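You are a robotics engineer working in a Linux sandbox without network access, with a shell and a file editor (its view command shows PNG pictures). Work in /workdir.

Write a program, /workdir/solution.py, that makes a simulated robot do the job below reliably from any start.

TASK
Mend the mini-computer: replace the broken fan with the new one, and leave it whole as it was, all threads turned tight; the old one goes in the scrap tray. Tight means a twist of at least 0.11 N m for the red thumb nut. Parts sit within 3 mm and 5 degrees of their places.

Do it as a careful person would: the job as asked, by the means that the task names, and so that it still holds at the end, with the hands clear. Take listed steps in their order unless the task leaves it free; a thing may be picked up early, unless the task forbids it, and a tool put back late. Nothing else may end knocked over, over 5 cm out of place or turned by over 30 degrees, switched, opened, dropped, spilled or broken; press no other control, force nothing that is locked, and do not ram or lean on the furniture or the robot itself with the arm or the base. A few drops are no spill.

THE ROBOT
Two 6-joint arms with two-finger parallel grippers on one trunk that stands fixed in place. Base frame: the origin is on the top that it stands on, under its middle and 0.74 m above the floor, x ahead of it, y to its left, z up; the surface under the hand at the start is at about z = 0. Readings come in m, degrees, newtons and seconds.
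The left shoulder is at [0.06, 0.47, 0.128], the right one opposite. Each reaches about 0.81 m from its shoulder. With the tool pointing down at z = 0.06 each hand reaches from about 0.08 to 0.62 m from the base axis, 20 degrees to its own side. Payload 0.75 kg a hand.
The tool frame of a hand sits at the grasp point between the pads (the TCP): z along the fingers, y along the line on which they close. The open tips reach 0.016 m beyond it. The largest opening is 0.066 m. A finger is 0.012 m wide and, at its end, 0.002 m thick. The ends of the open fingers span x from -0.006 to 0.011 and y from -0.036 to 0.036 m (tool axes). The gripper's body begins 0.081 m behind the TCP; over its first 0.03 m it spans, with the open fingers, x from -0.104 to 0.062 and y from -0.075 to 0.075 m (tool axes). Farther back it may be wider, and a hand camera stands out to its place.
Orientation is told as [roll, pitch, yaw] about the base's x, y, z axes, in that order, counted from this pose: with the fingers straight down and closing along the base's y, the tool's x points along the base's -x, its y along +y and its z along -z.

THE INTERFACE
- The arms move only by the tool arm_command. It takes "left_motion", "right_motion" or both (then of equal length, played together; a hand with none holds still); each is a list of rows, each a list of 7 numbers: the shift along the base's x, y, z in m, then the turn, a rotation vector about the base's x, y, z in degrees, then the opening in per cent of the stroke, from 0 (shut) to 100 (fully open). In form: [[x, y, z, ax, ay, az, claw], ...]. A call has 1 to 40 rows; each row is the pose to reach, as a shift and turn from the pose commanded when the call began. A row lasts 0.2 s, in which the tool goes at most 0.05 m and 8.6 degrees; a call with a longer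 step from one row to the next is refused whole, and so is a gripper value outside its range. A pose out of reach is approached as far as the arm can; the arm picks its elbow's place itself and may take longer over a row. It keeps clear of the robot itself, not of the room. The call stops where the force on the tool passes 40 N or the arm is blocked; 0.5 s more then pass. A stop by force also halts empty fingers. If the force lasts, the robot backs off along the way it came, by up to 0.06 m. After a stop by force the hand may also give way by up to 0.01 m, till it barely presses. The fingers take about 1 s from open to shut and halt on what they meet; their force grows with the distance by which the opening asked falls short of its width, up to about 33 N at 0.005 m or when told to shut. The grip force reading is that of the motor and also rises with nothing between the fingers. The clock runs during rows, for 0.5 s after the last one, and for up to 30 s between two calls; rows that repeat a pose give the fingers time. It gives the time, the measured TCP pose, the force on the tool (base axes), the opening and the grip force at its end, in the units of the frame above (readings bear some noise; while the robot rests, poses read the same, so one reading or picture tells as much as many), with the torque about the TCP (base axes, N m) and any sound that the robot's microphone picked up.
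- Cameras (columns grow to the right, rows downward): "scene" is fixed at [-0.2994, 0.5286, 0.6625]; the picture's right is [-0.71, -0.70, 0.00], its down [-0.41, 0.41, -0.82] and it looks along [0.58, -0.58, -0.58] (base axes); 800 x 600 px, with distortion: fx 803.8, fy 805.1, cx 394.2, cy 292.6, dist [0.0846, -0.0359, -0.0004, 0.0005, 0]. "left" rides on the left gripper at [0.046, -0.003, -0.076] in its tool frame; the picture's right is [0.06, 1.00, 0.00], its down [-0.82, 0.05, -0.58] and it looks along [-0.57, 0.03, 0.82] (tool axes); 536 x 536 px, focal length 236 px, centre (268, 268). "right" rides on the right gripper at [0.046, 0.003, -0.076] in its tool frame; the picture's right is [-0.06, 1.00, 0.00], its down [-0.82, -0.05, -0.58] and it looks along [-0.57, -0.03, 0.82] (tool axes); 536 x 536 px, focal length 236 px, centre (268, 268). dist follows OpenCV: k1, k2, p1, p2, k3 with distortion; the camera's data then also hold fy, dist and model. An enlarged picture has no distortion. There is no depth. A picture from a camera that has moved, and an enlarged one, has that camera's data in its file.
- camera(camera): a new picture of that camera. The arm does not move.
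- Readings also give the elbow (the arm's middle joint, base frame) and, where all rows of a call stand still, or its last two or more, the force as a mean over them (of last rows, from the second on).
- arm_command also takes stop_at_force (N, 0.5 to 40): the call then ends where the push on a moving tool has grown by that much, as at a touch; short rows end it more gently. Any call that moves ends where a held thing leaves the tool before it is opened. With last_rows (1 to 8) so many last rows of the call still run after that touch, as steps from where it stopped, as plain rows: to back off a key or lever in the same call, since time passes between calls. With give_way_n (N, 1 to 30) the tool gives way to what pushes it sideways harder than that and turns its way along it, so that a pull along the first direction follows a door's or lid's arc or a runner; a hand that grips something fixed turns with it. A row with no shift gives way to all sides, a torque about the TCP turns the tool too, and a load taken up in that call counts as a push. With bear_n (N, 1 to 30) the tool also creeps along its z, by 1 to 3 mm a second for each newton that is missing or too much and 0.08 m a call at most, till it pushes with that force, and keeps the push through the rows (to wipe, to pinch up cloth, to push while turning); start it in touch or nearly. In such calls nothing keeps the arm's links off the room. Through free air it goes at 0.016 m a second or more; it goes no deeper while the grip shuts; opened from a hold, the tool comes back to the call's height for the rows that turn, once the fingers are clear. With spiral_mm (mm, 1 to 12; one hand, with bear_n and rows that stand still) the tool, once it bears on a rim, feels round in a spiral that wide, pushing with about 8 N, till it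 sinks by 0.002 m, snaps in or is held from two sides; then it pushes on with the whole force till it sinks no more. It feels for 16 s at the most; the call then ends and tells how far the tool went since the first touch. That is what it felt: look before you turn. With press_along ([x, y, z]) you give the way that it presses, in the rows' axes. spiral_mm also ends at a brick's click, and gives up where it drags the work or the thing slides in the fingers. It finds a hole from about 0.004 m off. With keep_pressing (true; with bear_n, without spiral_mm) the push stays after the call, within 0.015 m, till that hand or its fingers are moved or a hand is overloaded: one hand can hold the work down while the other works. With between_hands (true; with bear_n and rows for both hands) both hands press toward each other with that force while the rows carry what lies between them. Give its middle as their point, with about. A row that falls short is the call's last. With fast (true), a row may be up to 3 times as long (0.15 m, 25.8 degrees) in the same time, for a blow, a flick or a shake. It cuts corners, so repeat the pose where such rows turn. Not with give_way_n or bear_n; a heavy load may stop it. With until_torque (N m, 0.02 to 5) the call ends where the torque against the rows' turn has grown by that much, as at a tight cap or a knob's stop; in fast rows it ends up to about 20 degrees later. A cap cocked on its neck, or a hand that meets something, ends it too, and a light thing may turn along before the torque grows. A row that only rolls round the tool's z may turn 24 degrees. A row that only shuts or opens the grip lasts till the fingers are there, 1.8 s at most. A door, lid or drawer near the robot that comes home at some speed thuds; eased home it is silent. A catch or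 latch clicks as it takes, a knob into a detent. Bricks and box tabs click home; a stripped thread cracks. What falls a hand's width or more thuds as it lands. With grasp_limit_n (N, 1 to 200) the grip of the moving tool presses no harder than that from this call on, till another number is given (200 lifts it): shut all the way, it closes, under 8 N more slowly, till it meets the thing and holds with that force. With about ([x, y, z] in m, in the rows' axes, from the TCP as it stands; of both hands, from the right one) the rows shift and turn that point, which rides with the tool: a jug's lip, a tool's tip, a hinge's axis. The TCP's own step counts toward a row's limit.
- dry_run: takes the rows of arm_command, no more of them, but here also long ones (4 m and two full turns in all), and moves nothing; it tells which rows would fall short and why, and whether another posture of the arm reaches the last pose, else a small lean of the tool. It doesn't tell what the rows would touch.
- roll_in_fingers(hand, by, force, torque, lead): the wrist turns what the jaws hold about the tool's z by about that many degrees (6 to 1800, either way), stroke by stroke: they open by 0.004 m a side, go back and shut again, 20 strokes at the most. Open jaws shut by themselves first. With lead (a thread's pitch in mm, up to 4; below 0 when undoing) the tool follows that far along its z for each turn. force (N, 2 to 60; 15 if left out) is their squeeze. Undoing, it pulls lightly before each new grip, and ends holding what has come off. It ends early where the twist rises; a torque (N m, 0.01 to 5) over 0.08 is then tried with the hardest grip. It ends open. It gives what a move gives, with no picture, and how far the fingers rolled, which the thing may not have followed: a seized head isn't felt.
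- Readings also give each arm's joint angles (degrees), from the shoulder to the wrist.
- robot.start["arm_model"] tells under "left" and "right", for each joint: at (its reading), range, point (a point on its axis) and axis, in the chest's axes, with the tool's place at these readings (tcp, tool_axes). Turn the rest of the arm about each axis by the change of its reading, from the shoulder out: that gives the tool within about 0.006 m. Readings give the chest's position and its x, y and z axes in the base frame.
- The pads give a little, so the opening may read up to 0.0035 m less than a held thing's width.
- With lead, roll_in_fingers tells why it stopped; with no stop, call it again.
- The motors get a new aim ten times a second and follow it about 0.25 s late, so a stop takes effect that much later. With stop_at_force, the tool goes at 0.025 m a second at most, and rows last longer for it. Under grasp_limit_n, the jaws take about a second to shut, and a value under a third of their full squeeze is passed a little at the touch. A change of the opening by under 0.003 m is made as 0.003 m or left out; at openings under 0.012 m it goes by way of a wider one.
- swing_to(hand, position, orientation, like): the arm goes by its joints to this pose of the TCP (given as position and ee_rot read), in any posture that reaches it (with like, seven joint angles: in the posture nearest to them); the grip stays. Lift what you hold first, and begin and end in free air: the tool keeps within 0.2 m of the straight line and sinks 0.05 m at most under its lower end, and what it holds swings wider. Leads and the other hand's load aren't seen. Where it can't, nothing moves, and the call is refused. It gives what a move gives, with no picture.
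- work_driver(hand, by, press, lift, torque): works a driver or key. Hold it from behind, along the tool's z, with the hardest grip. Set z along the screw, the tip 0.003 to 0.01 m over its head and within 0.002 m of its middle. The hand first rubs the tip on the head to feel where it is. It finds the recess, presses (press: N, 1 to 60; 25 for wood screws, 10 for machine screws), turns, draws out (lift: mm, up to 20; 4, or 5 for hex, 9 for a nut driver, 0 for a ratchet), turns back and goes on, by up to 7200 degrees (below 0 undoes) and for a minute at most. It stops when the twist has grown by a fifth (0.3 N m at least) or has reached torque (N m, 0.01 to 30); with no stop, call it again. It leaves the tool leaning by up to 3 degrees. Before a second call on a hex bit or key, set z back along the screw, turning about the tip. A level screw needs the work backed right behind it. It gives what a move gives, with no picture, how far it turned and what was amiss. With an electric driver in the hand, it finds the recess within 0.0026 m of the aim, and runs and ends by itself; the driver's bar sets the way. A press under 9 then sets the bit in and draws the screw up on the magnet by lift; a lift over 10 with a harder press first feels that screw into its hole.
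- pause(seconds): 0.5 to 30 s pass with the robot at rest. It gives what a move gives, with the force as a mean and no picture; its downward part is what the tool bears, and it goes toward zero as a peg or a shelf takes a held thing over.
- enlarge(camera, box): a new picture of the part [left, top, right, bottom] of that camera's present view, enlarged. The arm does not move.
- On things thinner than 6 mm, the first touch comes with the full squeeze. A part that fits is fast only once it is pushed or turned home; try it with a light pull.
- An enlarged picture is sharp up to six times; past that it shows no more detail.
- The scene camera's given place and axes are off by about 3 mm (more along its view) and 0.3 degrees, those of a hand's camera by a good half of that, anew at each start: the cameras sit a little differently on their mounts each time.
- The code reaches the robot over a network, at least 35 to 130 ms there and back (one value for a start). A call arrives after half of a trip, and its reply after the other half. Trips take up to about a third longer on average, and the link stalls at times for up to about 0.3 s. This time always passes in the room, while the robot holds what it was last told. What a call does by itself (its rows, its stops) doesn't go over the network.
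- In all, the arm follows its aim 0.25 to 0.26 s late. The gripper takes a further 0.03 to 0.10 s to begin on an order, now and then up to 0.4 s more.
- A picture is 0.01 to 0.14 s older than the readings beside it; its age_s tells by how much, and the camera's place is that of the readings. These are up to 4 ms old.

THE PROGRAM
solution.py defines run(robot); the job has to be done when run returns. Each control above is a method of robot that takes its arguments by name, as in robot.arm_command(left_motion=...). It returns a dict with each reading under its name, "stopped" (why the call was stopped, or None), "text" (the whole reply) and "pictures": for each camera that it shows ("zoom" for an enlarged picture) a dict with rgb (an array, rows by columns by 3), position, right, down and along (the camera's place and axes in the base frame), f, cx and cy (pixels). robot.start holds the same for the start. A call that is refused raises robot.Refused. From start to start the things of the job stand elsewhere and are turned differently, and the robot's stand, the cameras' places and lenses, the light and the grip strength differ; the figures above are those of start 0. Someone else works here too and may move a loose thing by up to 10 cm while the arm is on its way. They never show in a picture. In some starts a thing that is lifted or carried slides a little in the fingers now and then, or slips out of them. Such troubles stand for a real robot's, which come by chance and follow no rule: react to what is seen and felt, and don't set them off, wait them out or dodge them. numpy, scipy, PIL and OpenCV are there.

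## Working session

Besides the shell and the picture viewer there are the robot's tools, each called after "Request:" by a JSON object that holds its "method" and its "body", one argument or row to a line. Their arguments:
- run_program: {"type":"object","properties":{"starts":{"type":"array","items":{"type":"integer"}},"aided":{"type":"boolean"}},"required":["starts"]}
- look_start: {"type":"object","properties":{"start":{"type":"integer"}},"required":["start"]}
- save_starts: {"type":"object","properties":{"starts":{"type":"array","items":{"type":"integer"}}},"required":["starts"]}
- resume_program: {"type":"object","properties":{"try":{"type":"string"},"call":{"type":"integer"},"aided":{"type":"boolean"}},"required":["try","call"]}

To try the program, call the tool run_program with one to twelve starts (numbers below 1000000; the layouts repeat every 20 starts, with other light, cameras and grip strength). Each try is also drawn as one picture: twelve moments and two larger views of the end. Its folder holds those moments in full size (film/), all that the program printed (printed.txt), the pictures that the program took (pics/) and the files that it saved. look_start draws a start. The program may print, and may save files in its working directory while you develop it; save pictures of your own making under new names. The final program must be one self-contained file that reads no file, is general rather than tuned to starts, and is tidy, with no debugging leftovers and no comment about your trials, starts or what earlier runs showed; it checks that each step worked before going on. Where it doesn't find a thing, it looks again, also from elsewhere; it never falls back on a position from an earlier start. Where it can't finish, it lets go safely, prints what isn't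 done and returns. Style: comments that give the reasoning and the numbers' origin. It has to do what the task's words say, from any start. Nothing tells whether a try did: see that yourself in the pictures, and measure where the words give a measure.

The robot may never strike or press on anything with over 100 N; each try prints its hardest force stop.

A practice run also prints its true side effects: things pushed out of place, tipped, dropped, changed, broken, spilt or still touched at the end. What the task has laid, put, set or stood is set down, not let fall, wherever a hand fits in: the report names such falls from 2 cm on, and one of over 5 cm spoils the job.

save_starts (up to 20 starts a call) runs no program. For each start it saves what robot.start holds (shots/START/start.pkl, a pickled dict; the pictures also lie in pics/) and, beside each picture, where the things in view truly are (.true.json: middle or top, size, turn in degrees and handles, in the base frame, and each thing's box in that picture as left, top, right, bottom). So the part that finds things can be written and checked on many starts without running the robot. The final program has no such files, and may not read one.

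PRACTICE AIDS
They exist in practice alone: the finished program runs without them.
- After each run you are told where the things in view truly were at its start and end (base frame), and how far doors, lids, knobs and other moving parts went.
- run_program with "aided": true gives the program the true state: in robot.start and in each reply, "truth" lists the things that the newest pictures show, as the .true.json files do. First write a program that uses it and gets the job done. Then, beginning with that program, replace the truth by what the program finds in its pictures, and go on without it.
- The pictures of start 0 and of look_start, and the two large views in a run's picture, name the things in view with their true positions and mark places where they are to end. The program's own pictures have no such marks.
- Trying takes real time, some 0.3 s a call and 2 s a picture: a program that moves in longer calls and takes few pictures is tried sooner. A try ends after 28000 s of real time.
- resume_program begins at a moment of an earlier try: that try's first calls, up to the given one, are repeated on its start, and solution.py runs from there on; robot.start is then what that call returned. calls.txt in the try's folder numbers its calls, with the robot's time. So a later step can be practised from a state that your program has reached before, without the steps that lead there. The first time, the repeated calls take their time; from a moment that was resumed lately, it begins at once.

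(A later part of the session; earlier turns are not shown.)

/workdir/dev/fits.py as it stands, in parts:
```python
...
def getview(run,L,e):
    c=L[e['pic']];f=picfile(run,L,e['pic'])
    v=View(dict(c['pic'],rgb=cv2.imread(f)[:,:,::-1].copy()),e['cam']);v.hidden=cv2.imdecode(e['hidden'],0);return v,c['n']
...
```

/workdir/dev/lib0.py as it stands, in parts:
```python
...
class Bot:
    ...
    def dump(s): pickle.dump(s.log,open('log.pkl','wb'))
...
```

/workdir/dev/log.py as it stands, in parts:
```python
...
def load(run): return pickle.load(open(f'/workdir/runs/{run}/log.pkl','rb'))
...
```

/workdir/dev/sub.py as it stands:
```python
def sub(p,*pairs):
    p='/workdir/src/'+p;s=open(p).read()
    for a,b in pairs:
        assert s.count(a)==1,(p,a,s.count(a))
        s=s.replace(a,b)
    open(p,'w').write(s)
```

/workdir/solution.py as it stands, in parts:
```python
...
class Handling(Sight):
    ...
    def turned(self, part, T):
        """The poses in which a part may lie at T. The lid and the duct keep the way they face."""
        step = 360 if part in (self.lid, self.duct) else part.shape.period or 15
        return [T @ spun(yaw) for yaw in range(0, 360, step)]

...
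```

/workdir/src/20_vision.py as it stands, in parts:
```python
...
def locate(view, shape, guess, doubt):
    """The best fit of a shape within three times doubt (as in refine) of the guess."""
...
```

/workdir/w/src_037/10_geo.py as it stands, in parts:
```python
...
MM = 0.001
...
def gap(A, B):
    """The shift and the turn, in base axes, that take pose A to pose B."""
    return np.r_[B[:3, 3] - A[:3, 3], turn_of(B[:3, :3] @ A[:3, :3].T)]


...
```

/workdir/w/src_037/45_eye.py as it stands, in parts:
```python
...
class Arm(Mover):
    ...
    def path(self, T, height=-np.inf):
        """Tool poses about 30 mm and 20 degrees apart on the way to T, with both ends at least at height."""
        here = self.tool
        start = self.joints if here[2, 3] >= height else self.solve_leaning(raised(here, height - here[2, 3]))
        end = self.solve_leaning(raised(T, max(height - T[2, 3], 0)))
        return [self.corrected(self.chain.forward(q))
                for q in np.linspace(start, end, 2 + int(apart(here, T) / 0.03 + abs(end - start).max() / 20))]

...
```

```bash
cd /workdir; cat src/45_eye.py | head -184; sed -n 60,154p src/40_arm.py
```

```text
# The part of a hand camera's picture that holds the finger tips and what lies between them.
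CLOSE_UP = [118, 30, 418, 330]
# The wrist is 0.2 m behind the TCP, and the arm is straight when it is 0.605 m from the shoulder.
WRIST, STRETCH = 0.2, 0.598
# So this is how far out an arm can work on the case with its fingers straight down.
REACH = 0.57
# The roll joint ends at 175 degrees.
ROLL = 165


class ArmError:
    """What was measured at one place: the tool's true height and tilt (about and across the arm's
    line) less the read ones, with the doubt in both."""

    def __init__(self, place, value, height_doubt, tilt_doubt):
        self.place, self.value = place, value
        self.height_doubt, self.tilt_doubt = height_doubt, tilt_doubt

    def way_to(self, T):
        """How far the TCP and the wrist have to go from this place to T."""
        change = T - self.place
        return norm([apart(self.place, T), 0.5 * change[2, 3], WRIST * norm(change[:3, 2])])


class Arm(Mover):
    """An arm that corrects its read pose by what its own camera sees.

    The tool truly lies some millimetres and degrees from where it is read, by an error that
    changes little within one work place. Its sideways part cancels, because each thing is seen by
    the hand that takes it. Its height and tilt are measured on things that rest level."""

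    def __init__(self, link, side):
        super().__init__(link, side)
        self.shoulder = pose(self.chain.point[0] * [1, 1, 0])
        self.home = flat(0.30, 0.9 * self.shoulder[1, 3], 0.25, 0) @ FINGERS_DOWN
        # grip is the load's pose in the tool frame.
        self.load, self.grip, self.grip_seen = None, np.eye(4), False
        self.error = ArmError(self.read, np.zeros(3), 4 * MM, 2.5)
        self.errors = [self.error]
        # The camera sits a little differently on its mount each time; the fingers show how.
        picture = link.reading["pictures"][side]
        told_mount = inv(self.read) @ View.told_pose(picture)
        fingers = refine(View(picture, told_mount), finger_edges(self.value("grip_width")),
                         np.eye(4), 6 * MM, [2 * MM] * 3 + [0.2] * 3)
        self.mount = inv(fingers.pose) @ told_mount

    def error_axes(self, T):
        """Turns an error's value into a step for moved."""
        out = (T[:3, 3] - self.shoulder[:3, 3]) * [1, 1, 0] / apart(T, self.shoulder)
        return np.array([[*UP, 0, 0, 0], [0, 0, 0, *out], [0, 0, 0, *np.cross(UP, out)]]).T

    def corrected(self, T, sign=1):
        return moved(T, sign * self.error_axes(T) @ self.error.value)

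    @property
    def tool(self):
        return self.corrected(self.read)

    def recall_error(self, T):
        self.error = min(self.errors, key=lambda error: error.way_to(T))

    def reaches(self, T, margin=0.0):
        return 0.2 < apart(T, self.shoulder) < REACH - margin

    def within(self, T, reach):
        """T, drawn in toward the shoulder if it lies beyond this reach."""
        inward = (self.shoulder - T)[:3, 3] * [1, 1, 0]
        return pose(inward * max(1 - reach / norm(inward), 0)) @ T

    def stretch(self, T):
        return norm(drawn_back(self.corrected(T, -1), WRIST)[:3, 3] - self.chain.point[1])

    def solve(self, T):
        """The joint angles for tool pose T, or None."""
        if self.stretch(T) > STRETCH:
            return None
        return self.chain.inverse(self.corrected(T, -1))

    def solve_leaning(self, T):
        """As solve, with the fingers leaning by as much as the arm's reach or its wrist calls for."""
        for lean in sorted((*range(6), *range(6, 46, 3), *range(-45, 0, 5)), key=abs):
            q = self.solve(moved(T, -lean * self.error_axes(T)[:, 2]))
            if q is not None:
                # Near its end the roll joint falls short, rather than go round the other way.
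                side = self.joints[5] if abs(self.joints[5]) > ROLL - 30 else q[5]
                return q if abs(q[5]) < ROLL + 6 else np.r_[q[:5], np.sign(side) * (ROLL + 6)]
        raise Mishap(f"a pose is out of the {self.side} arm's reach")

    def path(self, T, height=-np.inf):
        """Tool poses about 30 mm and 20 degrees apart on the way to T, with both ends at least at height."""
        here = self.tool
        start = self.joints if here[2, 3] >= height else self.solve_leaning(raised(here, height - here[2, 3]))
        end = self.solve_leaning(raised(T, max(height - T[2, 3], 0)))
        return [self.corrected(self.chain.forward(q))
                for q in np.linspace(start, end, 2 + int(apart(here, T) / 0.03 + abs(end - start).max() / 20))]

    def go(self, T, **options):
        return self.drive(self.solve_leaning(T), **options)

    def send(self, poses, **options):
        start = self.tool
        reply = super().send(poses, **options)
        if self.load and self.value("grip_width") < 0.6 * self.load.width:
            # The arm stops a quarter of a second late, so the part lies back along its way.
            part, self.load = self.load, None
            back = (start - self.tool)[:3, 3]
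            back *= min(1, 0.045 / (norm(back) + MM))
            part.lay(levelled(pose(back) @ self.tool @ self.grip, 0))
            raise Missing(part, "slipped out of the fingers")
        if reply["stopped"] and "until_torque" not in options:
            self.barred.append(poses[-1])
            raise Mishap(f"the {self.side} arm was stopped ({reply['stopped']})")
        return reply

    def settle(self, T, tolerance, lever=0.03, height=MM):
        """Go to T, anew till nothing within lever of the TCP is off sideways by over tolerance.
        Each try comes from behind, so that the joints' friction acts the same way each time.
        It ends early if the tool presses on something."""
        idle = self.value("ft_force")[2]
        for _ in range(6):
            if self.value("ft_force")[2] > max(idle, 0) + 12:
                break
            miss = gap(np.eye(4), inv(T) @ self.tool)
            sideways = np.hypot(norm(miss[:2]), np.radians(miss[5]) * lever)
            if sideways < tolerance and abs(miss[2]) < height and norm(miss[3:]) < 1.2:
                break
            if miss[2] > -4 * MM:
                self.go(drawn_back(T, 6 * MM), step=0.01)
            self.go(T, step=0.01)

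    def lower(self, T, above, below, up=UP):
        """Lower the tool in steps from above over T until it touches something, to below under T
        at the most. Gives how far over T it stands.

        The arm gives 1 mm for 2 to 6 N, so a touch shows as a shortfall or as a growing force. In
        free air the force reading wanders by up to 4 N."""
        idle = None
        for height in np.arange(above, -below - 2.9 * MM, -3 * MM):
            self.go(pose(height * up) @ T, free=False)
            over, push = (self.tool - T)[:3, 3] @ up, self.value("ft_force") @ up
            idle = push if idle is None else idle
            if over - height > 3.5 * MM or push - idle > (4 if over - height > 1.5 * MM else 10):
                break
        return over

    def view(self, box=None):
        """A picture from where the hand is, with the fingers marked as hiding the room."""
        reply = (self.link.call("enlarge", camera=self.side, box=box) if box
                 else self.link.call("camera", camera=self.side))
        picture, = reply["pictures"].values()
        # The picture's own place is off by an error of its own, so the tool's pose is used instead.
        tool = self.tool
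        view = View(picture, tool @ self.mount)
        # The pads sink into a load, which then hides them.
        for body in finger_bodies(max(self.load.width + MM if self.load else 0, self.value("grip_width"))):
            view.hide(apply(tool, body))
        if self.load:
            self.inspect_load(view, tool)
        return view

    def hide_in(self, view):
        """Mark the arm, whose links are 50 mm thick, as hiding the room from the scene camera."""
        joints, cube = self.chain.frames(self.joints)[2], np.mgrid[-1:2:2, -1:2:2, -1:2:2].reshape(3, -1).T
        for a, b in zip(joints[1:], joints[2:]):
            view.hide(np.vstack([a + 0.025 * cube, b + 0.025 * cube]))
        view.hide(apply(self.tool, HAND_POINTS * [0.7, 0.7, 1]))

    def inspect_load(self, view, tool):
        """Measure how the load sits in the fingers, and mark it as hiding the room."""
        shape, fits = self.load.shape, []
        for slack in (1, 4, 10):
            doubt = [min(slack, 5) * MM] * 3 + [0.7 * slack] * 3
            fits.append(locate(view, shape, tool @ self.grip, np.array(doubt)))
            if fits[-1].match > shape.sure:
                break
        # A wider search has to do clearly better, since it has more to go wrong on.
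        fit = fits[np.argmax([fit.match * 0.87 ** i for i, fit in enumerate(fits)])]
        self.grip_seen = fit.match > 0.65 * shape.sure
        if self.grip_seen:
            self.grip = inv(tool) @ fit.pose
        view.hide(apply(tool @ self.grip, shape.body))

    def send(self, poses, **options):
        """Command these poses, one to a row, in as few calls as may be. Gives the last reply."""
        while True:
            # A rotation vector from the call's first pose is only unique below half a turn.
            rows = []
            for T in poses[:40]:
                step = gap(self.command, T)
                if norm(step[3:]) > 165:
                    break
                rows.append([*step.tolist(), float(100 * self.opening / STROKE)])
            reply = self.link.call("arm_command", **{f"{self.side}_motion": rows}, **options)
            fell_short = "out of reach" in reply["text"]
            if reply["stopped"] or fell_short:
                self.command = self.chain.forward(self.joints + self.lag[:, 0])
                self.command_known = False
                self.lag_spread[:, 0, 0] += 0.3
                if not reply["stopped"]:
                    self.barred.append(poses[-1])
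                    self.get_in_step()
                    raise Mishap(f"the {self.side} arm fell short of a pose")
                return reply
            self.command, poses = poses[len(rows) - 1], poses[len(rows):]
            if not poses:
                return reply

    def drive(self, q, step=0.03, free=True, sink=0.0, **options):
        """Move the joints evenly to q, with the tool going about step (m) in a row. Unless it is
        free, it may touch something. sink lowers the aim."""
        start = self.joints
        way = np.sign(q - start) * (abs(q - start) > 0.3 * SCATTER)
        lead = self.lag[:, 0] + way * self.lag[:, 1]
        length = norm(gap(self.chain.forward(start), self.chain.forward(q))[:3])
        poses = [self.command]
        for share in np.linspace(0, 1, 2 + int(max(length / step, abs(q - start).max() / 7)))[1:]:
            last = poses[-1]
            leg = gap(last, raised(self.chain.forward(start + share * (q - start) + lead), -sink))
            rows = 1 + int(max(norm(leg[:3]) / 0.048, norm(leg[3:]) / 8.4))
            poses += [moved(last, leg * (k + 1) / rows) for k in range(rows)]
        reply = self.send(poses[1:], **options)
        if free and not reply["stopped"]:
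            self.learn(start, way, q + lead)
        return reply

    def learn(self, start, way, aim):
        """One Kalman step on each joint's sag and friction."""
        now = self.joints
        travel = abs(now - start)
        for j in range(6):
            came = way[j] or np.sign(now[j] - start[j]) * (travel[j] > 0.15)
            # The load on the joints changes with the whole posture.
            drift = min(1.0, 0.03 + 0.025 * travel[1:5].max() + 0.002 * travel[5]) * FRICTION[j]
            self.lag_spread[j] += np.diag([drift + 0.01, 0.2 * drift]) ** 2
            if came:
                h, P = np.array([1.0, came]), self.lag_spread[j]
                gain = P @ h / (h @ P @ h + SCATTER[j] ** 2)
                self.lag[j] += gain * (aim[j] - now[j] - h @ self.lag[j])
                self.lag_spread[j] = P - np.outer(gain, h @ P)
        self.lag = np.c_[np.clip(self.lag[:, 0], -5, 5), np.clip(self.lag[:, 1], 0.6 * FRICTION, 1.6 * FRICTION)]

    def get_in_step(self):
        """After a stop the commanded pose is only roughly known; a swing on the spot sets it."""
        if not self.command_known:
            T = self.chain.forward(self.joints + self.lag[:, 0])
            angles = Rotation.from_matrix((T @ FINGERS_DOWN)[:3, :3]).as_euler("xyz", degrees=True)
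            try:
                reply = self.link.call("swing_to", hand=self.side, position=T[:3, 3].tolist(),
                                       orientation=angles.tolist(), like=list(self.value("joint angles")))
            except self.link.robot.Refused:
                return
            self.command, self.command_known = T, not reply["stopped"]
            self.lag_spread[:, 0, 0] += 0.3

    def bend_elbow(self):
        """A straight elbow may fold the wrong way, where it soon meets its stop. Asking for more
        than the wrist's range of 126 degrees leaves it only the right way."""
        self.get_in_step()
        q = self.joints
        q[[1, 2, 4]] = q[1] + (q[2] - 11) / 2, 11, 136
        with suppress(Mishap):
            self.drive(q, free=False)
        self.drive(q + [0, -14, 24, 0, -10, 0], free=False)

    def relax(self, sink=0.0):
        """Aim each joint at where it is, so that none is on the point of slipping."""
        return self.drive(self.joints, free=False, sink=sink)

    def roll(self, angle, pace=23.0, **options):
        """Turn the last joint alone, anticlockwise as seen from above."""
        rows = 1 + int(abs(angle) / pace)
        return self.send([self.command @ spun(-angle * (k + 1) / rows) for k in range(rows)], **options)

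    def set_fingers(self, opening, **options):
        self.opening = min(opening, STROKE)
        self.send([self.command], **options)
        return self.value("grip_width")
```

```bash
cd /workdir; export OMP_NUM_THREADS=1 OPENBLAS_NUM_THREADS=1; cat > /tmp/t7.py <<'E'
import sys;sys.path.insert(0,'/workdir/dev')
from log import *
import os,collections
C=collections.defaultdict(list)
for run in sorted(os.listdir('runs')):
    if int(run[:3])<27 or not os.path.exists(f'runs/{run}/log.pkl'): continue
    L=load(run)
    for i,e in enumerate(L):
        if e['kind']=='fit' and e['where'].endswith('inspect_load') and e['doubt'][0]<0.0011:
            C[e['shape']].append((round(float(e['match']),2),run,i))
for k,v in sorted(C.items()):
    m=np.array([x[0] for x in v]);print(k,len(v),np.round(np.percentile(m,[0,1,5,10,25,50]),2),G[k].sure)
print([x for x in sorted(C['DUCT_SHAPE']) if x[0]<0.78])
print([x for x in sorted(C['NEW_FAN_SHAPE']) if x[0]<0.78])
pickle.dump(dict(C),open('w/loadfits.pkl','wb'))
E
python3 /tmp/t7.py
```

```text
DUCT_SHAPE 446 [0.45 0.61 0.7  0.72 0.77 0.8 ] 0.62
FALLEN_DUCT_SHAPE 48 [0.38 0.4  0.45 0.49 0.55 0.75] 0.7
FALLEN_NEW_FAN_SHAPE 22 [0.7  0.72 0.78 0.82 0.86 0.92] 0.72
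FALLEN_OLD_FAN_SHAPE 43 [0.67 0.72 0.8  0.81 0.87 0.91] 0.72
LID_SHAPE 416 [0.08 0.4  0.72 0.75 0.8  0.92] 0.8
LYING_NUT_SHAPE 4 [0.49 0.5  0.52 0.55 0.63 0.75] 0.7
NEW_FAN_SHAPE 362 [0.83 0.86 0.89 0.9  0.92 0.94] 0.64
NUT_SHAPE 1084 [0.48 0.61 0.75 0.78 0.82 0.86] 0.6
OLD_FAN_SHAPE 271 [0.56 0.63 0.84 0.87 0.92 0.95] 0.64
STANDING_NUT_SHAPE 26 [0.47 0.47 0.47 0.48 0.54 0.67] 0.7
[(0.45, '028_start213', 814), (0.54, '030_start327', 521), (0.57, '037_start377', 727), (0.58, '027_start210', 870), (0.61, '027_start207', 1289), (0.62, '037_start387', 1058), (0.63, '037_start387', 961), (0.63, '037_start387', 986), (0.63, '037_start387', 1006), (0.63, '037_start387', 1053), (0.64, '037_start387', 1001), (0.64, '037_start387', 1025), (0.65, '028_start208', 658), (0.65, '037_start387', 966), (0.66, '029_start312', 1045), (0.66, '037_start387', 981), (0.67, '032_start350', 1228), (0.67, '037_start387', 1030), (0.68, '027_start202', 612), (0.69, '028_start203', 842), (0.69, '028_start208', 1087), (0.69, '029_start300', 1136), (0.7, '027_start202', 914), (0.7, '028_start208', 668), (0.7, '028_start208', 1100), (0.7, '028_start211', 1341), (0.7, '030_start313', 798), (0.7, '030_start317', 554), (0.7, '031_start350', 1106), (0.71, '028_start208', 1095), (0.71, '028_start215', 863), (0.71, '030_start317', 848), (0.71, '030_start317', 868), (0.71, '030_start327', 861), (0.71, '030_start327', 867), (0.71, '032_start362', 802), (0.71, '032_start366', 1357), (0.72, '027_start203', 537), (0.72, '027_start210', 864), (0.72, '028_start203', 837), (0.72, '028_start203', 857), (0.72, '028_start218', 943), (0.72, '029_start306', 1135), (0.72, '030_start314', 928), (0.72, '030_start317', 853), (0.72, '031_start345', 731), (0.72, '032_start362', 1188), (0.72, '032_start366', 1199), (0.73, '028_start207',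 535), (0.73, '028_start215', 869), (0.73, '029_start300', 709), (0.73, '029_start312', 670), (0.73, '031_start350', 1190), (0.73, '032_start348', 1470), (0.74, '027_start210', 590), (0.74, '027_start210', 876), (0.74, '028_start207', 846), (0.74, '028_start212', 868), (0.74, '028_start215', 591), (0.74, '028_start218', 934), (0.74, '029_start306', 1141), (0.74, '030_start317', 544), (0.74, '030_start317', 842), (0.74, '030_start321', 958), (0.74, '030_start327', 872), (0.74, '031_start342', 1056), (0.74, '031_start346', 705), (0.74, '031_start348', 1346), (0.74, '032_start348', 873), (0.74, '037_start378', 954), (0.75, '027_start203', 1154), (0.75, '028_start211', 796), (0.75, '028_start213', 808), (0.75, '029_start302', 964), (0.75, '029_start306', 1205), (0.75, '029_start309', 618), (0.75, '030_start303', 834), (0.75, '030_start313', 580), (0.75, '030_start314', 898), (0.75, '030_start315', 610), (0.75, '030_start321', 672), (0.75, '030_start321', 945), (0.75, '031_start342', 640), (0.75, '031_start350', 697), (0.75, '032_start360', 1058), (0.75, '032_start369', 1277), (0.75, '037_start388', 869), (0.76, '027_start203', 1148), (0.76, '027_start211', 675), (0.76, '027_start211', 1111), (0.76, '028_start203', 564), (0.76, '028_start214', 922), (0.76, '028_start217', 874), (0.76, '028_start218', 976), (0.76, '029_start302', 649), (0.76, '029_start305', 1044), (0.76, '031_start345', 1059), (0.76, '031_start346', 1178), (0.76, '031_start348', 712), (0.76, '031_start348', 1335), (0.76, '031_start350', 1184), (0.76, '032_start348', 1422), (0.76, '037_start372', 544), (0.76, '037_start378', 959), (0.76, '037_start388', 546), (0.77, '027_start201', 596), (0.77, '028_start203', 831), (0.77, '028_start208', 1133), (0.77, '028_start213', 580), (0.77, '028_start218', 704), (0.77,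 '028_start219', 790), (0.77, '029_start305', 1016), (0.77, '029_start306', 1192), (0.77, '029_start312', 660), (0.77, '030_start314', 658), (0.77, '030_start314', 913), (0.77, '030_start318', 1037), (0.77, '030_start321', 934), (0.77, '031_start341', 634), (0.77, '031_start348', 1341), (0.77, '032_start348', 1437), (0.77, '032_start350', 675), (0.77, '032_start350', 1150), (0.77, '032_start362', 1218), (0.77, '032_start364', 1985), (0.77, '032_start366', 1387), (0.77, '037_start343', 586), (0.77, '037_start379', 595), (0.77, '037_start385', 559)]
[]
```

```bash
cd /workdir; export OMP_NUM_THREADS=1 OPENBLAS_NUM_THREADS=1; cat > /tmp/t8.py <<'E'
import sys;sys.path.insert(0,'/workdir/dev')
from fits import *
C=pickle.load(open('w/loadfits.pkl','rb'));n=0
for k,v in C.items():
    sh=G[k]
    for m,run,i in v:
        if sh.sure<m<=0.73:
            L=load(run);e=L[i];view,_=getview(run,L,e);fits=[];n+=1
            for slack in (1,4,10):
                fits.append(locate(view,sh,e['guess'],np.array([min(slack,5)*MM]*3+[.7*slack]*3)))
                if fits[-1].match>0.73: break
            j=np.argmax([f.match*.87**a for a,f in enumerate(fits)])
            if j: print(k,run,i,m,'->',j,'%.2f'%fits[j].match,np.round(gap(e['guess'],e['pose'])*[1e3,1e3,1e3,1,1,1],1),np.round(gap(e['guess'],fits[j].pose)*[1e3,1e3,1e3,1,1,1],1),e['where'][-40:],flush=True)
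print(n)
E
python3 /tmp/t8.py
```

```text
NUT_SHAPE 028_start215 1368 0.66 -> 1 0.80 [-0.  -0.1 -0.2 -0.1  0.1  0. ] [ 0.3 -2.1 -3.2  0.7  0.6  0. ] screw_on/enter/look/view/inspect_load
NUT_SHAPE 028_start215 1371 0.69 -> 1 0.82 [-0.   0.1  0.1 -0.2  0.1 -0. ] [ 0.4 -1.6 -2.4  0.2 -0.3 -0. ] crew_on/enter/aim/look/view/inspect_load
NUT_SHAPE 028_start218 1117 0.64 -> 1 0.80 [ 0.3 -0.1 -0.9 -0.1  0.2  0. ] [ 1.7 -0.9 -3.4 -0.2  0.4  0. ] screw_on/enter/look/view/inspect_load
NUT_SHAPE 028_start218 1512 0.62 -> 1 0.71 [ 0.4  0.8  1.1 -0.4  0.2  0. ] [ 0.4  0.5  1.1 -2.1 -0.5  0. ] /height_over_seat/look/view/inspect_load
NUT_SHAPE 029_start306 1874 0.67 -> 1 0.82 [ 0.3 -0.4 -0.8  0.   0.3  0. ] [ 1.  -1.3 -2.4  0.1 -0.4 -0. ] un/screw_on/enter/look/view/inspect_load
NUT_SHAPE 032_start340 466 0.65 -> 1 0.83 [-2.   0.6 -0.6 -0.1  0.  -0. ] [ 1.3 -0.4 -5.8  0.4 -0.2 -0. ] ove/unscrew/lift2/lift/view/inspect_load
NUT_SHAPE 037_start376 259 0.7 -> 1 0.89 [-3.5  1.3  0.2  0.1 -0.1 -0. ] [-1.4  0.6 -3.4  0.5  0.9  0. ] remove/unscrew/lift/view/inspect_load
DUCT_SHAPE 037_start387 961 0.63 -> 1 0.90 [ 0.2  0.  -0.7 -0.1 -0.   1. ] [-0.1  0.  -0.3 -0.1  0.5 -9. ] /height_over_seat/look/view/inspect_load
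DUCT_SHAPE 037_start387 966 0.65 -> 1 0.90 [-0.2 -0.   0.2 -0.   0.3  1.6] [-0.4 -0.   0.4  0.1  0.7 -9.9] fit/enter/aim/look/view/inspect_load
DUCT_SHAPE 037_start387 981 0.66 -> 1 0.89 [-0.5  0.1  0.4  0.3  0.9  1.6] [ -0.2   0.1   0.2   0.2   0.2 -11.6] /height_over_seat/look/view/inspect_load
DUCT_SHAPE 037_start387 986 0.63 -> 1 0.89 [ 0.2  0.  -0.2  0.2 -0.4  0.8] [  0.3  -0.1  -0.3   0.   -0.6 -13.2] fit/enter/aim/look/view/inspect_load
DUCT_SHAPE 037_start387 1001 0.64 -> 1 0.90 [-0.2  0.   0.1  0.   0.7 -0.5] [ -0.1  -0.   -0.   -0.2   0.4 -14.2] /height_over_seat/look/view/inspect_load
DUCT_SHAPE 037_start387 1006 0.63 -> 1 0.90 [-0.1 -0.   0.1 -0.1  0.2  0.1] [  0.1  -0.   -0.   -0.3  -0.2 -13.7] fit/enter/aim/look/view/inspect_load
DUCT_SHAPE 037_start387 1025 0.64 -> 1 0.89 [ 0.2  0.  -0.3 -0.1  0.1 -0.1] [ -0.1  -0.   -0.1  -0.1   0.4 -14.2] /height_over_seat/look/view/inspect_load
DUCT_SHAPE 037_start387 1030 0.67 -> 1 0.89 [-0.2 -0.   0.2  0.1  0.5 -0.4] [ -0.3  -0.1   0.2  -0.2   0.4 -14.1] fit/enter/aim/look/view/inspect_load
DUCT_SHAPE 037_start387 1053 0.63 -> 1 0.89 [ 0.1  0.  -0.3  0.1  0.2 -0.1] [ -0.2  -0.    0.    0.    0.5 -13.9] /height_over_seat/look/view/inspect_load
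91
```

```bash
cd /workdir; cat > /tmp/e.py <<'E'
from sub import sub
sub('45_eye.py',
('''            if fits[-1].match > shape.sure:
                break''','''            # The duct's round edges alone match by up to 0.7, however far it has turned.
            if fits[-1].match > max(shape.sure, 0.73):
                break'''))
E
cd dev; PYTHONPATH=. python3 /tmp/e.py; cd ..; cat dev/exp_drop.py; python3 dev/build.py dev/hook.py dev/exp_drop.py; python3 -m py_compile solution.py && echo ok
```

```text
# ---- injected drops (development only)
import zlib
def tr(reply,name): return [(np.round(np.array(t['centre'])*1e3).astype(int).tolist(),t['yaw'],t['tilt']) for t in reply.get('truth') or [] if 'centre' in t and name in t['name']]
_drive2=Mover.drive;_lift=Handling.lift;DROP=dict(left=None,count=0,seen={})
def lift2(self,arm,part):
    rng=DROP['rng'];key=(id(part),bool(part.on));DROP['left']=None
    if key not in DROP['seen'] and not part.askew:
        DROP['seen'][key]=1
        if rng.random()<CHANCE[part.name.split()[-1]] and DROP['count']<MAXDROPS: DROP['left']=int(rng.choice([1,2,2,3,3,4]))
    return _lift(self,arm,part)
Handling.lift=lift2
def drive3(self,q,*a,**k):
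    if self.load and DROP['left'] is not None:
        if DROP['left']==0:
            DROP['left']=None;DROP['count']+=1;share=DROP['rng'].uniform(.1,1);q0=self.joints
            _drive2(self,q0+share*(q-q0),*a,**k);part=self.load;T=self.tool@self.grip
            # the fingers open while the arm goes on a little
            self.opening=min(part.width+.008,STROKE);Mover.send(self,[self.command]*2);self.opening=0
            self.link.call('pause',seconds=.5)
            msg='DROP %s at %s n%d'%(part.name,np.round(T[:3,3]*1e3),_state['n']);print(msg);LOG.append(dict(kind='note',where='drop',text=msg))
            self.go(raised(self.tool,.02));self.send([self.command]*5)
        else: DROP['left']-=1
    return _drive2(self,q,*a,**k)
Mover.drive=drive3
_note=Sight.note
def note2(self,part,T):
    _note(self,part,T);msg='NOTED %s c%s tilt %.0f on %s askew %s | true %s n%d'%(part.name,np.round(apply(T,[0,0,part.shape.top/2])*1e3),tilt_of(T),part.on and part.on.name,part.askew,tr(self.link.reading,part.name.split()[-1] if 'fan' not in part.name else part.name),_state['n']);print(msg);LOG.append(dict(kind='note',where='note',text=msg))
Sight.note=note2
CHANCE=dict(nut=.3,lid=.35,duct=.35,fan=.8);MAXDROPS=4
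def _run(robot):
    DROP['rng']=np.random.default_rng(zlib.crc32(robot.start['pictures']['scene']['rgb'].tobytes()))
    repair,mishaps,shaken=Repair(robot),0,False
    for _ in range(80):
        steps=repair.open_steps()
        if not steps or mishaps>14+DROP['count'] or time.time()-_T0>4200: break
        name,step=('clearing up',repair.recover) if shaken else steps[0]
        try: step();shaken=False
        except (Mishap,robot.Refused) as mishap:
            print(f"While {name}: {mishap}. n{_state['n']}");mishaps,shaken=mishaps+1,True
    for arm in repair.arms: repair.withdraw(arm)
    left=[name for name,_ in repair.open_steps()]
    print("Not done: "+", ".join(left)+"." if left else "The fan is replaced.")
2267 lines
ok
```

Request:
{"method": "run_program", "body": {
  "starts": [440,441,442,443,444,445,446,447,448,449,450,379],
  "aided": true
}}

```text
start 440: the program ran to its end; ended at 1549 s after 1057 calls; force stops 0; side effects: none; picture: runs/038_start440/film.png
truly, at the start (base frame, m): mini-computer middle [0.187, 0.07, 0.027], turned -62.0 degrees; air duct middle [0.187, 0.07, 0.041], turned -62.0 degrees; computer lid middle [0.187, 0.07, 0.051], turned -62.0 degrees; new fan middle [0.384, 0.017, 0.006], turned 65.0 degrees; red thumb nut middle [0.109, 0.094, 0.052], turned -62.0 degrees; red thumb nut middle [0.265, 0.045, 0.052], turned -62.0 degrees; broken fan middle [0.187, 0.07, 0.03], turned -62.0 degrees; scrap tray top [0.27, -0.114, 0.004], turned 88.0 degrees; scrap tray middle [0.27, -0.114, 0.013], turned 88.0 degrees; hard drive middle [0.355, -0.234, 0.058], turned -90.0 degrees; repair leaflet middle [0.59, 0.056, 0.133], turned -92.0 degrees; hard drive middle [0.355, -0.278, 0.058], turned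 -90.0 degrees; server fan middle [0.455, -0.253, 0.048], turned -90.0 degrees; hard drive middle [0.355, -0.322, 0.058], turned -90.0 degrees; controller card middle [0.261, -0.3, 0.037], turned -90.0 degrees; drive holder middle [0.367, -0.3, 0.012], turned -90.0 degrees
truly, at the end (base frame, m): mini-computer middle [0.186, 0.074, 0.027], turned -62.0 degrees; air duct middle [0.186, 0.074, 0.041], turned -62.0 degrees; computer lid middle [0.187, 0.074, 0.051], turned -62.0 degrees; new fan middle [0.186, 0.074, 0.03], turned 28.0 degrees; red thumb nut middle [0.107, 0.098, 0.052], turned 159.0 degrees; red thumb nut middle [0.264, 0.05, 0.052], turned -138.0 degrees; broken fan middle [0.272, -0.113, 0.01], turned 178.0 degrees; scrap tray top [0.271, -0.114, 0.004], turned 88.0 degrees; hard drive middle [0.355, -0.366, 0.058], turned -90.0 degrees; hard drive middle [0.355, -0.322, 0.058], turned -90.0 degrees; controller card middle [0.261, -0.3, 0.037], turned -90.0 degrees; hard drive middle [0.355, -0.278, 0.058], turned -90.0 degrees; drive comb middle [0.25, -0.475, 0.008], turned -90.0 degrees; server frame middle [0.38, -0.505, 0.068], turned -90.0 degrees; dust screen middle [0.455, -0.347, 0.056], turned -90.0 degrees; hard drive middle [0.355, -0.234, 0.058], turned -90.0 degrees
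DROP thumb nut at [107.  93.  72.] n268
While taking off the second nut: the thumb nut slipped out of the fingers. n269
NOTED thumb nut c[107.  97.  52.] tilt 3 on None askew True | true [([108, 95, 57], -25.0, 0), ([346, 120, 7], -154.0, 0)] n285
DROP broken fan at [192.  66.  61.] n417
While scrapping the broken fan: the broken fan slipped out of the fingers. n418
NOTED broken fan c[185.  67.  35.] tilt 2 on None askew True | true [([181, 70, 34], -57.0, 0)] n435
DROP new fan at [186.  72.  67.] n500
While fitting the new fan: the new fan slipped out of the fingers. n501
NOTED new fan c[181.  70.  31.] tilt 0 on case askew False | true [([187, 72, 31], 118.0, 0)] n517
DROP new fan at [326.  95.  68.] n539
While fitting the new fan: the new fan slipped out of the fingers. n540
NOTED new fan c[324.  88.  15.] tilt 14 on None askew True | true [([326, 95, 14], 94.0, 14)] n558
The fan is replaced.
real 3029 s, fits 1342 s

start 441: the program ran to its end; ended at 1106 s after 853 calls; force stops 0; side effects: none; picture: runs/038_start441/film.png
truly, at the start (base frame, m): mini-computer middle [0.319, 0.28, 0.027], turned -56.0 degrees; air duct middle [0.319, 0.28, 0.041], turned -56.0 degrees; computer lid middle [0.319, 0.28, 0.051], turned -56.0 degrees; new fan middle [0.293, 0.008, 0.006], turned -80.0 degrees; red thumb nut middle [0.238, 0.296, 0.052], turned -56.0 degrees; red thumb nut middle [0.399, 0.264, 0.052], turned -56.0 degrees; broken fan middle [0.319, 0.28, 0.03], turned -56.0 degrees; scrap tray top [0.413, 0.046, 0.004], turned -48.0 degrees; hard drive middle [0.355, -0.134, 0.058], turned -90.0 degrees; hard drive middle [0.355, -0.178, 0.058], turned -90.0 degrees; scrap tray middle [0.413, 0.046, 0.013], turned -48.0 degrees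; controller card middle [0.261, -0.2, 0.037], turned -90.0 degrees; hard drive middle [0.355, -0.222, 0.058], turned -90.0 degrees; server fan middle [0.455, -0.153, 0.048], turned -90.0 degrees; drive holder middle [0.367, -0.2, 0.012], turned -90.0 degrees; hard drive middle [0.355, -0.266, 0.058], turned -90.0 degrees
truly, at the end (base frame, m): mini-computer middle [0.313, 0.284, 0.027], turned -58.0 degrees; air duct middle [0.313, 0.284, 0.041], turned -58.0 degrees; computer lid middle [0.313, 0.285, 0.051], turned -58.0 degrees; new fan middle [0.313, 0.284, 0.03], turned -58.0 degrees; red thumb nut middle [0.233, 0.302, 0.052], turned 28.0 degrees; red thumb nut middle [0.393, 0.266, 0.052], turned -143.0 degrees; broken fan middle [0.419, 0.063, 0.01], turned -135.0 degrees; scrap tray top [0.413, 0.046, 0.004], turned -48.0 degrees; server frame middle [0.38, -0.405, 0.068], turned -90.0 degrees; drive comb middle [0.25, -0.375, 0.008], turned -90.0 degrees; hard drive middle [0.355, -0.266, 0.058], turned -90.0 degrees; hard drive middle [0.355, -0.222, 0.058], turned -90.0 degrees; front panel middle [0.412, -0.615, 0.064], turned -90.0 degrees; dust screen middle [0.455, -0.247, 0.056], turned -90.0 degrees; controller card middle [0.261, -0.2, 0.037], turned -90.0 degrees; vented panel middle [0.449, -0.615, 0.064], turned -90.0 degrees
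DROP broken fan at [416.  58.  68.] n373
While scrapping the broken fan: the broken fan slipped out of the fingers. n374
NOTED broken fan c[414.  58.   9.] tilt 0 on scrap tray askew False | true [([419, 63, 10], -135.0, 0)] n390
The fan is replaced.
real 1681 s, fits 344 s

start 442: the program ran to its end; ended at 1701 s after 1183 calls; force stops 0; side effects: none; picture: runs/038_start442/film.png
truly, at the start (base frame, m): mini-computer middle [0.345, 0.019, 0.027], turned -68.0 degrees; air duct middle [0.345, 0.019, 0.041], turned -68.0 degrees; computer lid middle [0.345, 0.019, 0.051], turned -68.0 degrees; new fan middle [0.312, -0.158, 0.006], turned -97.0 degrees; red thumb nut middle [0.27, 0.05, 0.052], turned -68.0 degrees; red thumb nut middle [0.421, -0.013, 0.052], turned -68.0 degrees; broken fan middle [0.345, 0.019, 0.03], turned -68.0 degrees; scrap tray top [0.156, -0.14, 0.004], turned 60.0 degrees; repair leaflet middle [0.568, -0.062, 0.133], turned -94.0 degrees; hard drive middle [0.305, -0.334, 0.058], turned -90.0 degrees; scrap tray middle [0.156, -0.14, 0.013], turned 60.0 degrees; server fan middle [0.405, -0.353, 0.048], turned -90.0 degrees; hard drive middle [0.305, -0.378, 0.058], turned -90.0 degrees; hard drive middle [0.305, -0.422, 0.058], turned -90.0 degrees; drive holder middle [0.317, -0.4, 0.012], turned -90.0 degrees; controller card middle [0.211, -0.4, 0.037], turned -90.0 degrees
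truly, at the end (base frame, m): mini-computer middle [0.358, 0.031, 0.027], turned -67.0 degrees; air duct middle [0.358, 0.031, 0.041], turned -67.0 degrees; computer lid middle [0.359, 0.032, 0.051], turned -67.0 degrees; new fan middle [0.358, 0.031, 0.03], turned 113.0 degrees; red thumb nut middle [0.282, 0.062, 0.052], turned 42.0 degrees; red thumb nut middle [0.434, 0.001, 0.052], turned 172.0 degrees; broken fan middle [0.156, -0.139, 0.01], turned 60.0 degrees; scrap tray top [0.156, -0.139, 0.004], turned 60.0 degrees; hard drive middle [0.305, -0.422, 0.058], turned -90.0 degrees; hard drive middle [0.305, -0.466, 0.058], turned -90.0 degrees; hard drive middle [0.305, -0.378, 0.058], turned -90.0 degrees; hard drive middle [0.305, -0.334, 0.058], turned -90.0 degrees; dust screen middle [0.405, -0.447, 0.056], turned -90.0 degrees; controller card middle [0.211, -0.4, 0.037], turned -90.0 degrees; server fan middle [0.405, -0.353, 0.048], turned -90.0 degrees; drive holder middle [0.317, -0.4, 0.012], turned -90.0 degrees
While taking off the first nut: a nut is out of reach. n52
DROP lid at [308. 444.  59.] n419
While taking off the lid: the lid slipped out of the fingers. n420
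NOTED lid c[309. 449.   7.] tilt 1 on None askew False | true [([308, 443, 9], -69.0, 0)] n436
DROP air duct at [279. 257.  77.] n462
While taking off the air duct: the air duct slipped out of the fingers. n463
NOTED air duct c[281. 259.   7.] tilt 1 on None askew False | true [([277, 256, 9], -71.0, 0)] n476
DROP broken fan at [323. -11.  56.] n500
While scrapping the broken fan: the broken fan slipped out of the fingers. n501
NOTED broken fan c[322.  -3.  32.] tilt 0 on case askew False | true [([321, -6, 31], -71.0, 0)] n518
DROP new fan at [325. -52.  72.] n573
While fitting the new fan: the new fan slipped out of the fingers. n574
NOTED new fan c[331. -51.  30.] tilt 22 on None askew True | true [([328, -45, 30], -155.0, 22)] n596
The fan is replaced.
real 3120 s, fits 1246 s

start 443: the program ran to its end; ended at 1475 s after 1012 calls; force stops 0; side effects: none; picture: runs/038_start443/film.png
truly, at the start (base frame, m): mini-computer middle [0.41, 0.174, 0.027], turned -42.0 degrees; air duct middle [0.41, 0.174, 0.041], turned -42.0 degrees; computer lid middle [0.41, 0.174, 0.051], turned -42.0 degrees; new fan middle [0.249, 0.113, 0.006], turned 17.0 degrees; red thumb nut middle [0.328, 0.169, 0.052], turned -42.0 degrees; red thumb nut middle [0.492, 0.179, 0.052], turned -42.0 degrees; broken fan middle [0.41, 0.174, 0.03], turned -42.0 degrees; scrap tray top [0.339, -0.113, 0.004], turned 31.0 degrees; scrap tray middle [0.339, -0.113, 0.013], turned 31.0 degrees; hard drive middle [0.355, -0.234, 0.058], turned -90.0 degrees; hard drive middle [0.355, -0.278, 0.058], turned -90.0 degrees; server fan middle [0.455, -0.253, 0.048], turned -90.0 degrees; controller card middle [0.261, -0.3, 0.037], turned -90.0 degrees; hard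 drive middle [0.355, -0.322, 0.058], turned -90.0 degrees; drive holder middle [0.368, -0.3, 0.012], turned -90.0 degrees; repair leaflet middle [0.633, 0.028, 0.133], turned -90.0 degrees
truly, at the end (base frame, m): mini-computer middle [0.408, 0.176, 0.027], turned -43.0 degrees; air duct middle [0.409, 0.176, 0.041], turned -43.0 degrees; computer lid middle [0.409, 0.176, 0.051], turned -43.0 degrees; new fan middle [0.408, 0.176, 0.03], turned 47.0 degrees; red thumb nut middle [0.326, 0.173, 0.052], turned 70.0 degrees; red thumb nut middle [0.49, 0.179, 0.052], turned 103.0 degrees; broken fan middle [0.34, -0.102, 0.01], turned -57.0 degrees; scrap tray top [0.34, -0.113, 0.004], turned 31.0 degrees; hard drive middle [0.355, -0.366, 0.058], turned -90.0 degrees; hard drive middle [0.355, -0.322, 0.058], turned -90.0 degrees; controller card middle [0.261, -0.3, 0.037], turned -90.0 degrees; drive comb middle [0.25, -0.475, 0.008], turned -90.0 degrees; hard drive middle [0.355, -0.278, 0.058], turned -90.0 degrees; server frame middle [0.38, -0.505, 0.068], turned -90.0 degrees; dust screen middle [0.455, -0.347, 0.056], turned -90.0 degrees; hard drive middle [0.355, -0.234, 0.058], turned -90.0 degrees
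DROP thumb nut at [512. 265. 172.] n149
While taking off the first nut: the thumb nut slipped out of the fingers. n150
NOTED thumb nut c[517. 261.   4.] tilt 2 on None askew False | true [([328, 169, 52], -41.0, 0), ([511, 263, 7], 28.0, 0)] n166
DROP lid at [377. 253.  80.] n325
While taking off the lid: the lid slipped out of the fingers. n326
NOTED lid c[360. 265.  39.] tilt 26 on None askew True | true [([357, 260, 39], -42.0, 26)] n349
DROP broken fan at [178.   4.  41.] n448
While scrapping the broken fan: the broken fan slipped out of the fingers. n449
NOTED broken fan c[176.  13.   4.] tilt 1 on None askew False | true [([171, -4, 6], -87.0, 0)] n465
DROP broken fan at [161.  -2.  35.] n487
While scrapping the broken fan: the broken fan slipped out of the fingers. n488
NOTED broken fan c[179.  11.   3.] tilt 3 on None askew False | true [([170, 0, 6], -81.0, 0)] n505
The fan is replaced.
real 2975 s, fits 1388 s

start 444: the program ran to its end; ended at 1327 s after 1009 calls; force stops 0; side effects: none; picture: runs/038_start444/film.png
truly, at the start (base frame, m): mini-computer middle [0.191, -0.054, 0.027], turned -111.0 degrees; air duct middle [0.191, -0.054, 0.041], turned -111.0 degrees; computer lid middle [0.191, -0.054, 0.051], turned -111.0 degrees; new fan middle [0.296, -0.205, 0.006], turned 66.0 degrees; red thumb nut middle [0.158, 0.021, 0.052], turned -111.0 degrees; red thumb nut middle [0.225, -0.129, 0.052], turned -111.0 degrees; broken fan middle [0.191, -0.054, 0.03], turned -111.0 degrees; scrap tray top [0.38, -0.023, 0.004], turned -35.0 degrees; hard drive middle [0.355, -0.334, 0.058], turned -90.0 degrees; hard drive middle [0.355, -0.378, 0.058], turned -90.0 degrees; server fan middle [0.455, -0.353, 0.048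], turned -90.0 degrees; hard drive middle [0.355, -0.422, 0.058], turned -90.0 degrees; scrap tray middle [0.38, -0.023, 0.013], turned -35.0 degrees; controller card middle [0.261, -0.4, 0.037], turned -90.0 degrees; drive holder middle [0.367, -0.4, 0.012], turned -90.0 degrees; dust screen middle [0.455, -0.447, 0.056], turned -90.0 degrees
truly, at the end (base frame, m): mini-computer middle [0.19, -0.057, 0.027], turned -115.0 degrees; air duct middle [0.19, -0.058, 0.041], turned -115.0 degrees; computer lid middle [0.19, -0.056, 0.051], turned -115.0 degrees; new fan middle [0.19, -0.057, 0.03], turned 65.0 degrees; red thumb nut middle [0.163, 0.02, 0.052], turned -61.0 degrees; red thumb nut middle [0.218, -0.134, 0.052], turned 15.0 degrees; broken fan middle [0.381, -0.03, 0.01], turned -121.0 degrees; scrap tray top [0.38, -0.023, 0.004], turned -35.0 degrees; hard drive middle [0.355, -0.422, 0.058], turned -90.0 degrees; hard drive middle [0.355, -0.466, 0.058], turned -90.0 degrees; hard drive middle [0.355, -0.378, 0.058], turned -90.0 degrees; controller card middle [0.261, -0.4, 0.037], turned -90.0 degrees; hard drive middle [0.355, -0.334, 0.058], turned -90.0 degrees; dust screen middle [0.455, -0.447, 0.056], turned -90.0 degrees; drive holder middle [0.367, -0.4, 0.012], turned -90.0 degrees; server fan middle [0.455, -0.353, 0.048], turned -90.0 degrees
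DROP broken fan at [380. -31.  54.] n419
While scrapping the broken fan: the broken fan slipped out of the fingers. n420
NOTED broken fan c[385. -33.  10.] tilt 0 on scrap tray askew False | true [([381, -30, 10], -121.0, 0)] n438
DROP lid at [330. 194.  54.] n560
While fitting the lid: the lid slipped out of the fingers. n561
NOTED lid c[331. 193.   6.] tilt 0 on None askew False | true [([331, 195, 9], -116.0, 0)] n577
The fan is replaced.
real 2205 s, fits 807 s

start 445: the program ran to its end; ended at 1300 s after 980 calls; force stops 0; side effects: none; picture: runs/038_start445/film.png
truly, at the start (base frame, m): mini-computer middle [0.245, 0.173, 0.027], turned -89.0 degrees; computer lid middle [0.245, 0.173, 0.051], turned -89.0 degrees; new fan middle [0.38, 0.227, 0.006], turned -65.0 degrees; red thumb nut middle [0.186, 0.23, 0.052], turned -89.0 degrees; red thumb nut middle [0.304, 0.116, 0.052], turned -89.0 degrees; scrap tray top [0.187, -0.014, 0.004], turned 42.0 degrees; server frame middle [0.33, -0.405, 0.068], turned -90.0 degrees; vented panel middle [0.399, -0.615, 0.064], turned -90.0 degrees; front panel middle [0.362, -0.615, 0.064], turned -90.0 degrees; panel holder middle [0.418, -0.615, 0.014], turned -90.0 degrees; server leaflet middle [0.594, -0.345, 0.133], turned -90.0 degrees; hard drive middle [0.305, -0.266, 0.058], turned -90.0 degrees; dust screen middle [0.405, -0.247, 0.056], turned -90.0 degrees; drive comb middle [0.2, -0.375, 0.008], turned -90.0 degrees; hard drive middle [0.305, -0.222, 0.058], turned -90.0 degrees; hard drive middle [0.305, -0.178, 0.058], turned -90.0 degrees
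truly, at the end (base frame, m): mini-computer middle [0.242, 0.179, 0.027], turned -90.0 degrees; air duct middle [0.242, 0.179, 0.041], turned -90.0 degrees; computer lid middle [0.243, 0.178, 0.051], turned -90.0 degrees; new fan middle [0.242, 0.179, 0.03], turned 0.0 degrees; red thumb nut middle [0.184, 0.237, 0.052], turned 82.0 degrees; red thumb nut middle [0.3, 0.121, 0.052], turned 126.0 degrees; broken fan middle [0.186, -0.014, 0.01], turned -49.0 degrees; scrap tray top [0.187, -0.014, 0.004], turned 42.0 degrees; server frame middle [0.33, -0.405, 0.068], turned -90.0 degrees; hard drive middle [0.305, -0.266, 0.058], turned -90.0 degrees; drive comb middle [0.2, -0.375, 0.008], turned -90.0 degrees; hard drive middle [0.305, -0.222, 0.058], turned -90.0 degrees; front panel middle [0.362, -0.615, 0.064], turned -90.0 degrees; dust screen middle [0.405, -0.247, 0.056], turned -90.0 degrees; vented panel middle [0.399, -0.615, 0.064], turned -90.0 degrees; hard drive middle [0.305, -0.178, 0.058], turned -90.0 degrees
DROP thumb nut at [233. 288.  74.] n281
While taking off the second nut: the thumb nut slipped out of the fingers. n282
NOTED thumb nut c[239. 280.  14.] tilt 1 on None askew False | true [([235, 284, 7], -136.0, 0), ([379, 128, 7], 106.0, 0)] n299
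DROP broken fan at [243. 181.  31.] n379
While scrapping the broken fan: the broken fan slipped out of the fingers. n380
NOTED broken fan c[240. 186.  32.] tilt 2 on case askew False | true [([244, 175, 31], -89.0, 0)] n396
While fitting the air duct: the air duct isn't where it was. n467
NOTED air duct c[ -8. 329.   9.] tilt 1 on None askew False | true [([-3, 322, 9], -85.0, 0)] n484
While fitting the air duct: the left arm fell short of a pose. n494
While fitting the air duct: the left arm fell short of a pose. n513
While fitting the air duct: the left arm fell short of a pose. n531
The fan is replaced.
real 2244 s, fits 859 s

start 446: the program ran to its end; ended at 1823 s after 1261 calls; force stops 0; side effects: none; picture: runs/038_start446/film.png
truly, at the start (base frame, m): mini-computer middle [0.33, 0.088, 0.027], turned -100.0 degrees; air duct middle [0.33, 0.088, 0.041], turned -100.0 degrees; computer lid middle [0.33, 0.088, 0.051], turned -100.0 degrees; new fan middle [0.222, -0.07, 0.006], turned 21.0 degrees; red thumb nut middle [0.283, 0.155, 0.052], turned -100.0 degrees; red thumb nut middle [0.376, 0.021, 0.052], turned -100.0 degrees; broken fan middle [0.33, 0.088, 0.03], turned -100.0 degrees; scrap tray top [0.377, -0.108, 0.004], turned -98.0 degrees; scrap tray middle [0.377, -0.108, 0.013], turned -98.0 degrees; hard drive middle [0.355, -0.234, 0.058], turned -90.0 degrees; hard drive middle [0.355, -0.278, 0.058], turned -90.0 degrees; controller card middle [0.261, -0.3, 0.037], turned -90.0 degrees; server fan middle [0.455, -0.253, 0.048], turned -90.0 degrees; hard drive middle [0.355, -0.322, 0.058], turned -90.0 degrees; drive holder middle [0.367, -0.3, 0.012], turned -90.0 degrees; hard drive middle [0.355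, -0.366, 0.058], turned -90.0 degrees
truly, at the end (base frame, m): mini-computer middle [0.342, 0.103, 0.027], turned -100.0 degrees; air duct middle [0.342, 0.103, 0.041], turned -100.0 degrees; computer lid middle [0.343, 0.102, 0.051], turned -100.0 degrees; new fan middle [0.342, 0.103, 0.03], turned -10.0 degrees; red thumb nut middle [0.295, 0.17, 0.052], turned -17.0 degrees; red thumb nut middle [0.389, 0.036, 0.052], turned -102.0 degrees; broken fan middle [0.377, -0.109, 0.01], turned 82.0 degrees; scrap tray top [0.377, -0.108, 0.004], turned -98.0 degrees; hard drive middle [0.355, -0.366, 0.058], turned -90.0 degrees; hard drive middle [0.355, -0.322, 0.058], turned -90.0 degrees; controller card middle [0.261, -0.3, 0.037], turned -90.0 degrees; hard drive middle [0.355, -0.278, 0.058], turned -90.0 degrees; drive comb middle [0.25, -0.475, 0.008], turned -90.0 degrees; server frame middle [0.38, -0.505, 0.068], turned -90.0 degrees; dust screen middle [0.455, -0.347, 0.056], turned -90.0 degrees; hard drive middle [0.355, -0.234, 0.058], turned -90.0 degrees
DROP thumb nut at [277. 153.  63.] n136
While taking off the first nut: the thumb nut slipped out of the fingers. n137
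NOTED thumb nut c[274. 153.  58.] tilt 5 on case askew False | true [([282, 156, 57], -94.0, 0), ([376, 22, 52], -100.0, 0)] n157
DROP thumb nut at [369.  23.  72.] n321
While taking off the second nut: the thumb nut slipped out of the fingers. n322
NOTED thumb nut c[371.  21.  55.] tilt 1 on case askew False | true [([201, 176, 7], 178.0, 0), ([374, 24, 57], -93.0, 0)] n342
While taking off the second nut: the left arm was stopped (stopped in row 7 (left hand): the held thing left the tool; the commanded pose is now the measured one). n370
While taking off the second nut: the left arm was stopped (stopped in row 7 (left hand): the held thing left the tool; the commanded pose is now the measured one). n397
While taking off the second nut: the left arm was stopped (stopped in row 7 (left hand): the held thing left the tool; the commanded pose is now the measured one). n442
While taking off the second nut: a loose nut rose with the hand. n502
While scrapping the broken fan: the broken fan isn't where it was. n626
NOTED broken fan c[180.  92.   7.] tilt 0 on None askew False | true [([188, 95, 6], -89.0, 0)] n646
DROP new fan at [218. -70.  52.] n711
While fitting the new fan: the new fan slipped out of the fingers. n712
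NOTED new fan c[218. -72.   5.] tilt 1 on None askew False | true [([224, -69, 6], 21.0, 0)] n728
DROP lid at [311. 279.  10.] n816
While fitting the lid: the lid slipped out of the fingers. n817
NOTED lid c[308. 280.   8.] tilt 0 on None askew False | true [([315, 282, 9], -90.0, 0)] n833
The fan is replaced.
real 3352 s, fits 1353 s

start 447: the program ran to its end; ended at 1618 s after 1221 calls; force stops 0; side effects: none; picture: runs/038_start447/film.png
truly, at the start (base frame, m): mini-computer middle [0.392, 0.151, 0.027], turned -82.0 degrees; air duct middle [0.392, 0.151, 0.041], turned -82.0 degrees; computer lid middle [0.392, 0.151, 0.051], turned -82.0 degrees; new fan middle [0.22, 0.07, 0.006], turned -144.0 degrees; red thumb nut middle [0.327, 0.2, 0.052], turned -82.0 degrees; red thumb nut middle [0.458, 0.102, 0.052], turned -82.0 degrees; broken fan middle [0.392, 0.151, 0.03], turned -82.0 degrees; scrap tray top [0.286, -0.106, 0.004], turned 31.0 degrees; scrap tray middle [0.286, -0.106, 0.013], turned 31.0 degrees; hard drive middle [0.355, -0.234, 0.058], turned -90.0 degrees; hard drive middle [0.355, -0.278, 0.058], turned -90.0 degrees; server fan middle [0.455, -0.253, 0.048], turned -90.0 degrees; controller card middle [0.261, -0.3, 0.037], turned -90.0 degrees; hard drive middle [0.355, -0.322, 0.058], turned -90.0 degrees; drive holder middle [0.367, -0.3, 0.012], turned -90.0 degrees; repair leaflet middle [0.65, 0.019, 0.133], turned -90.0 degrees
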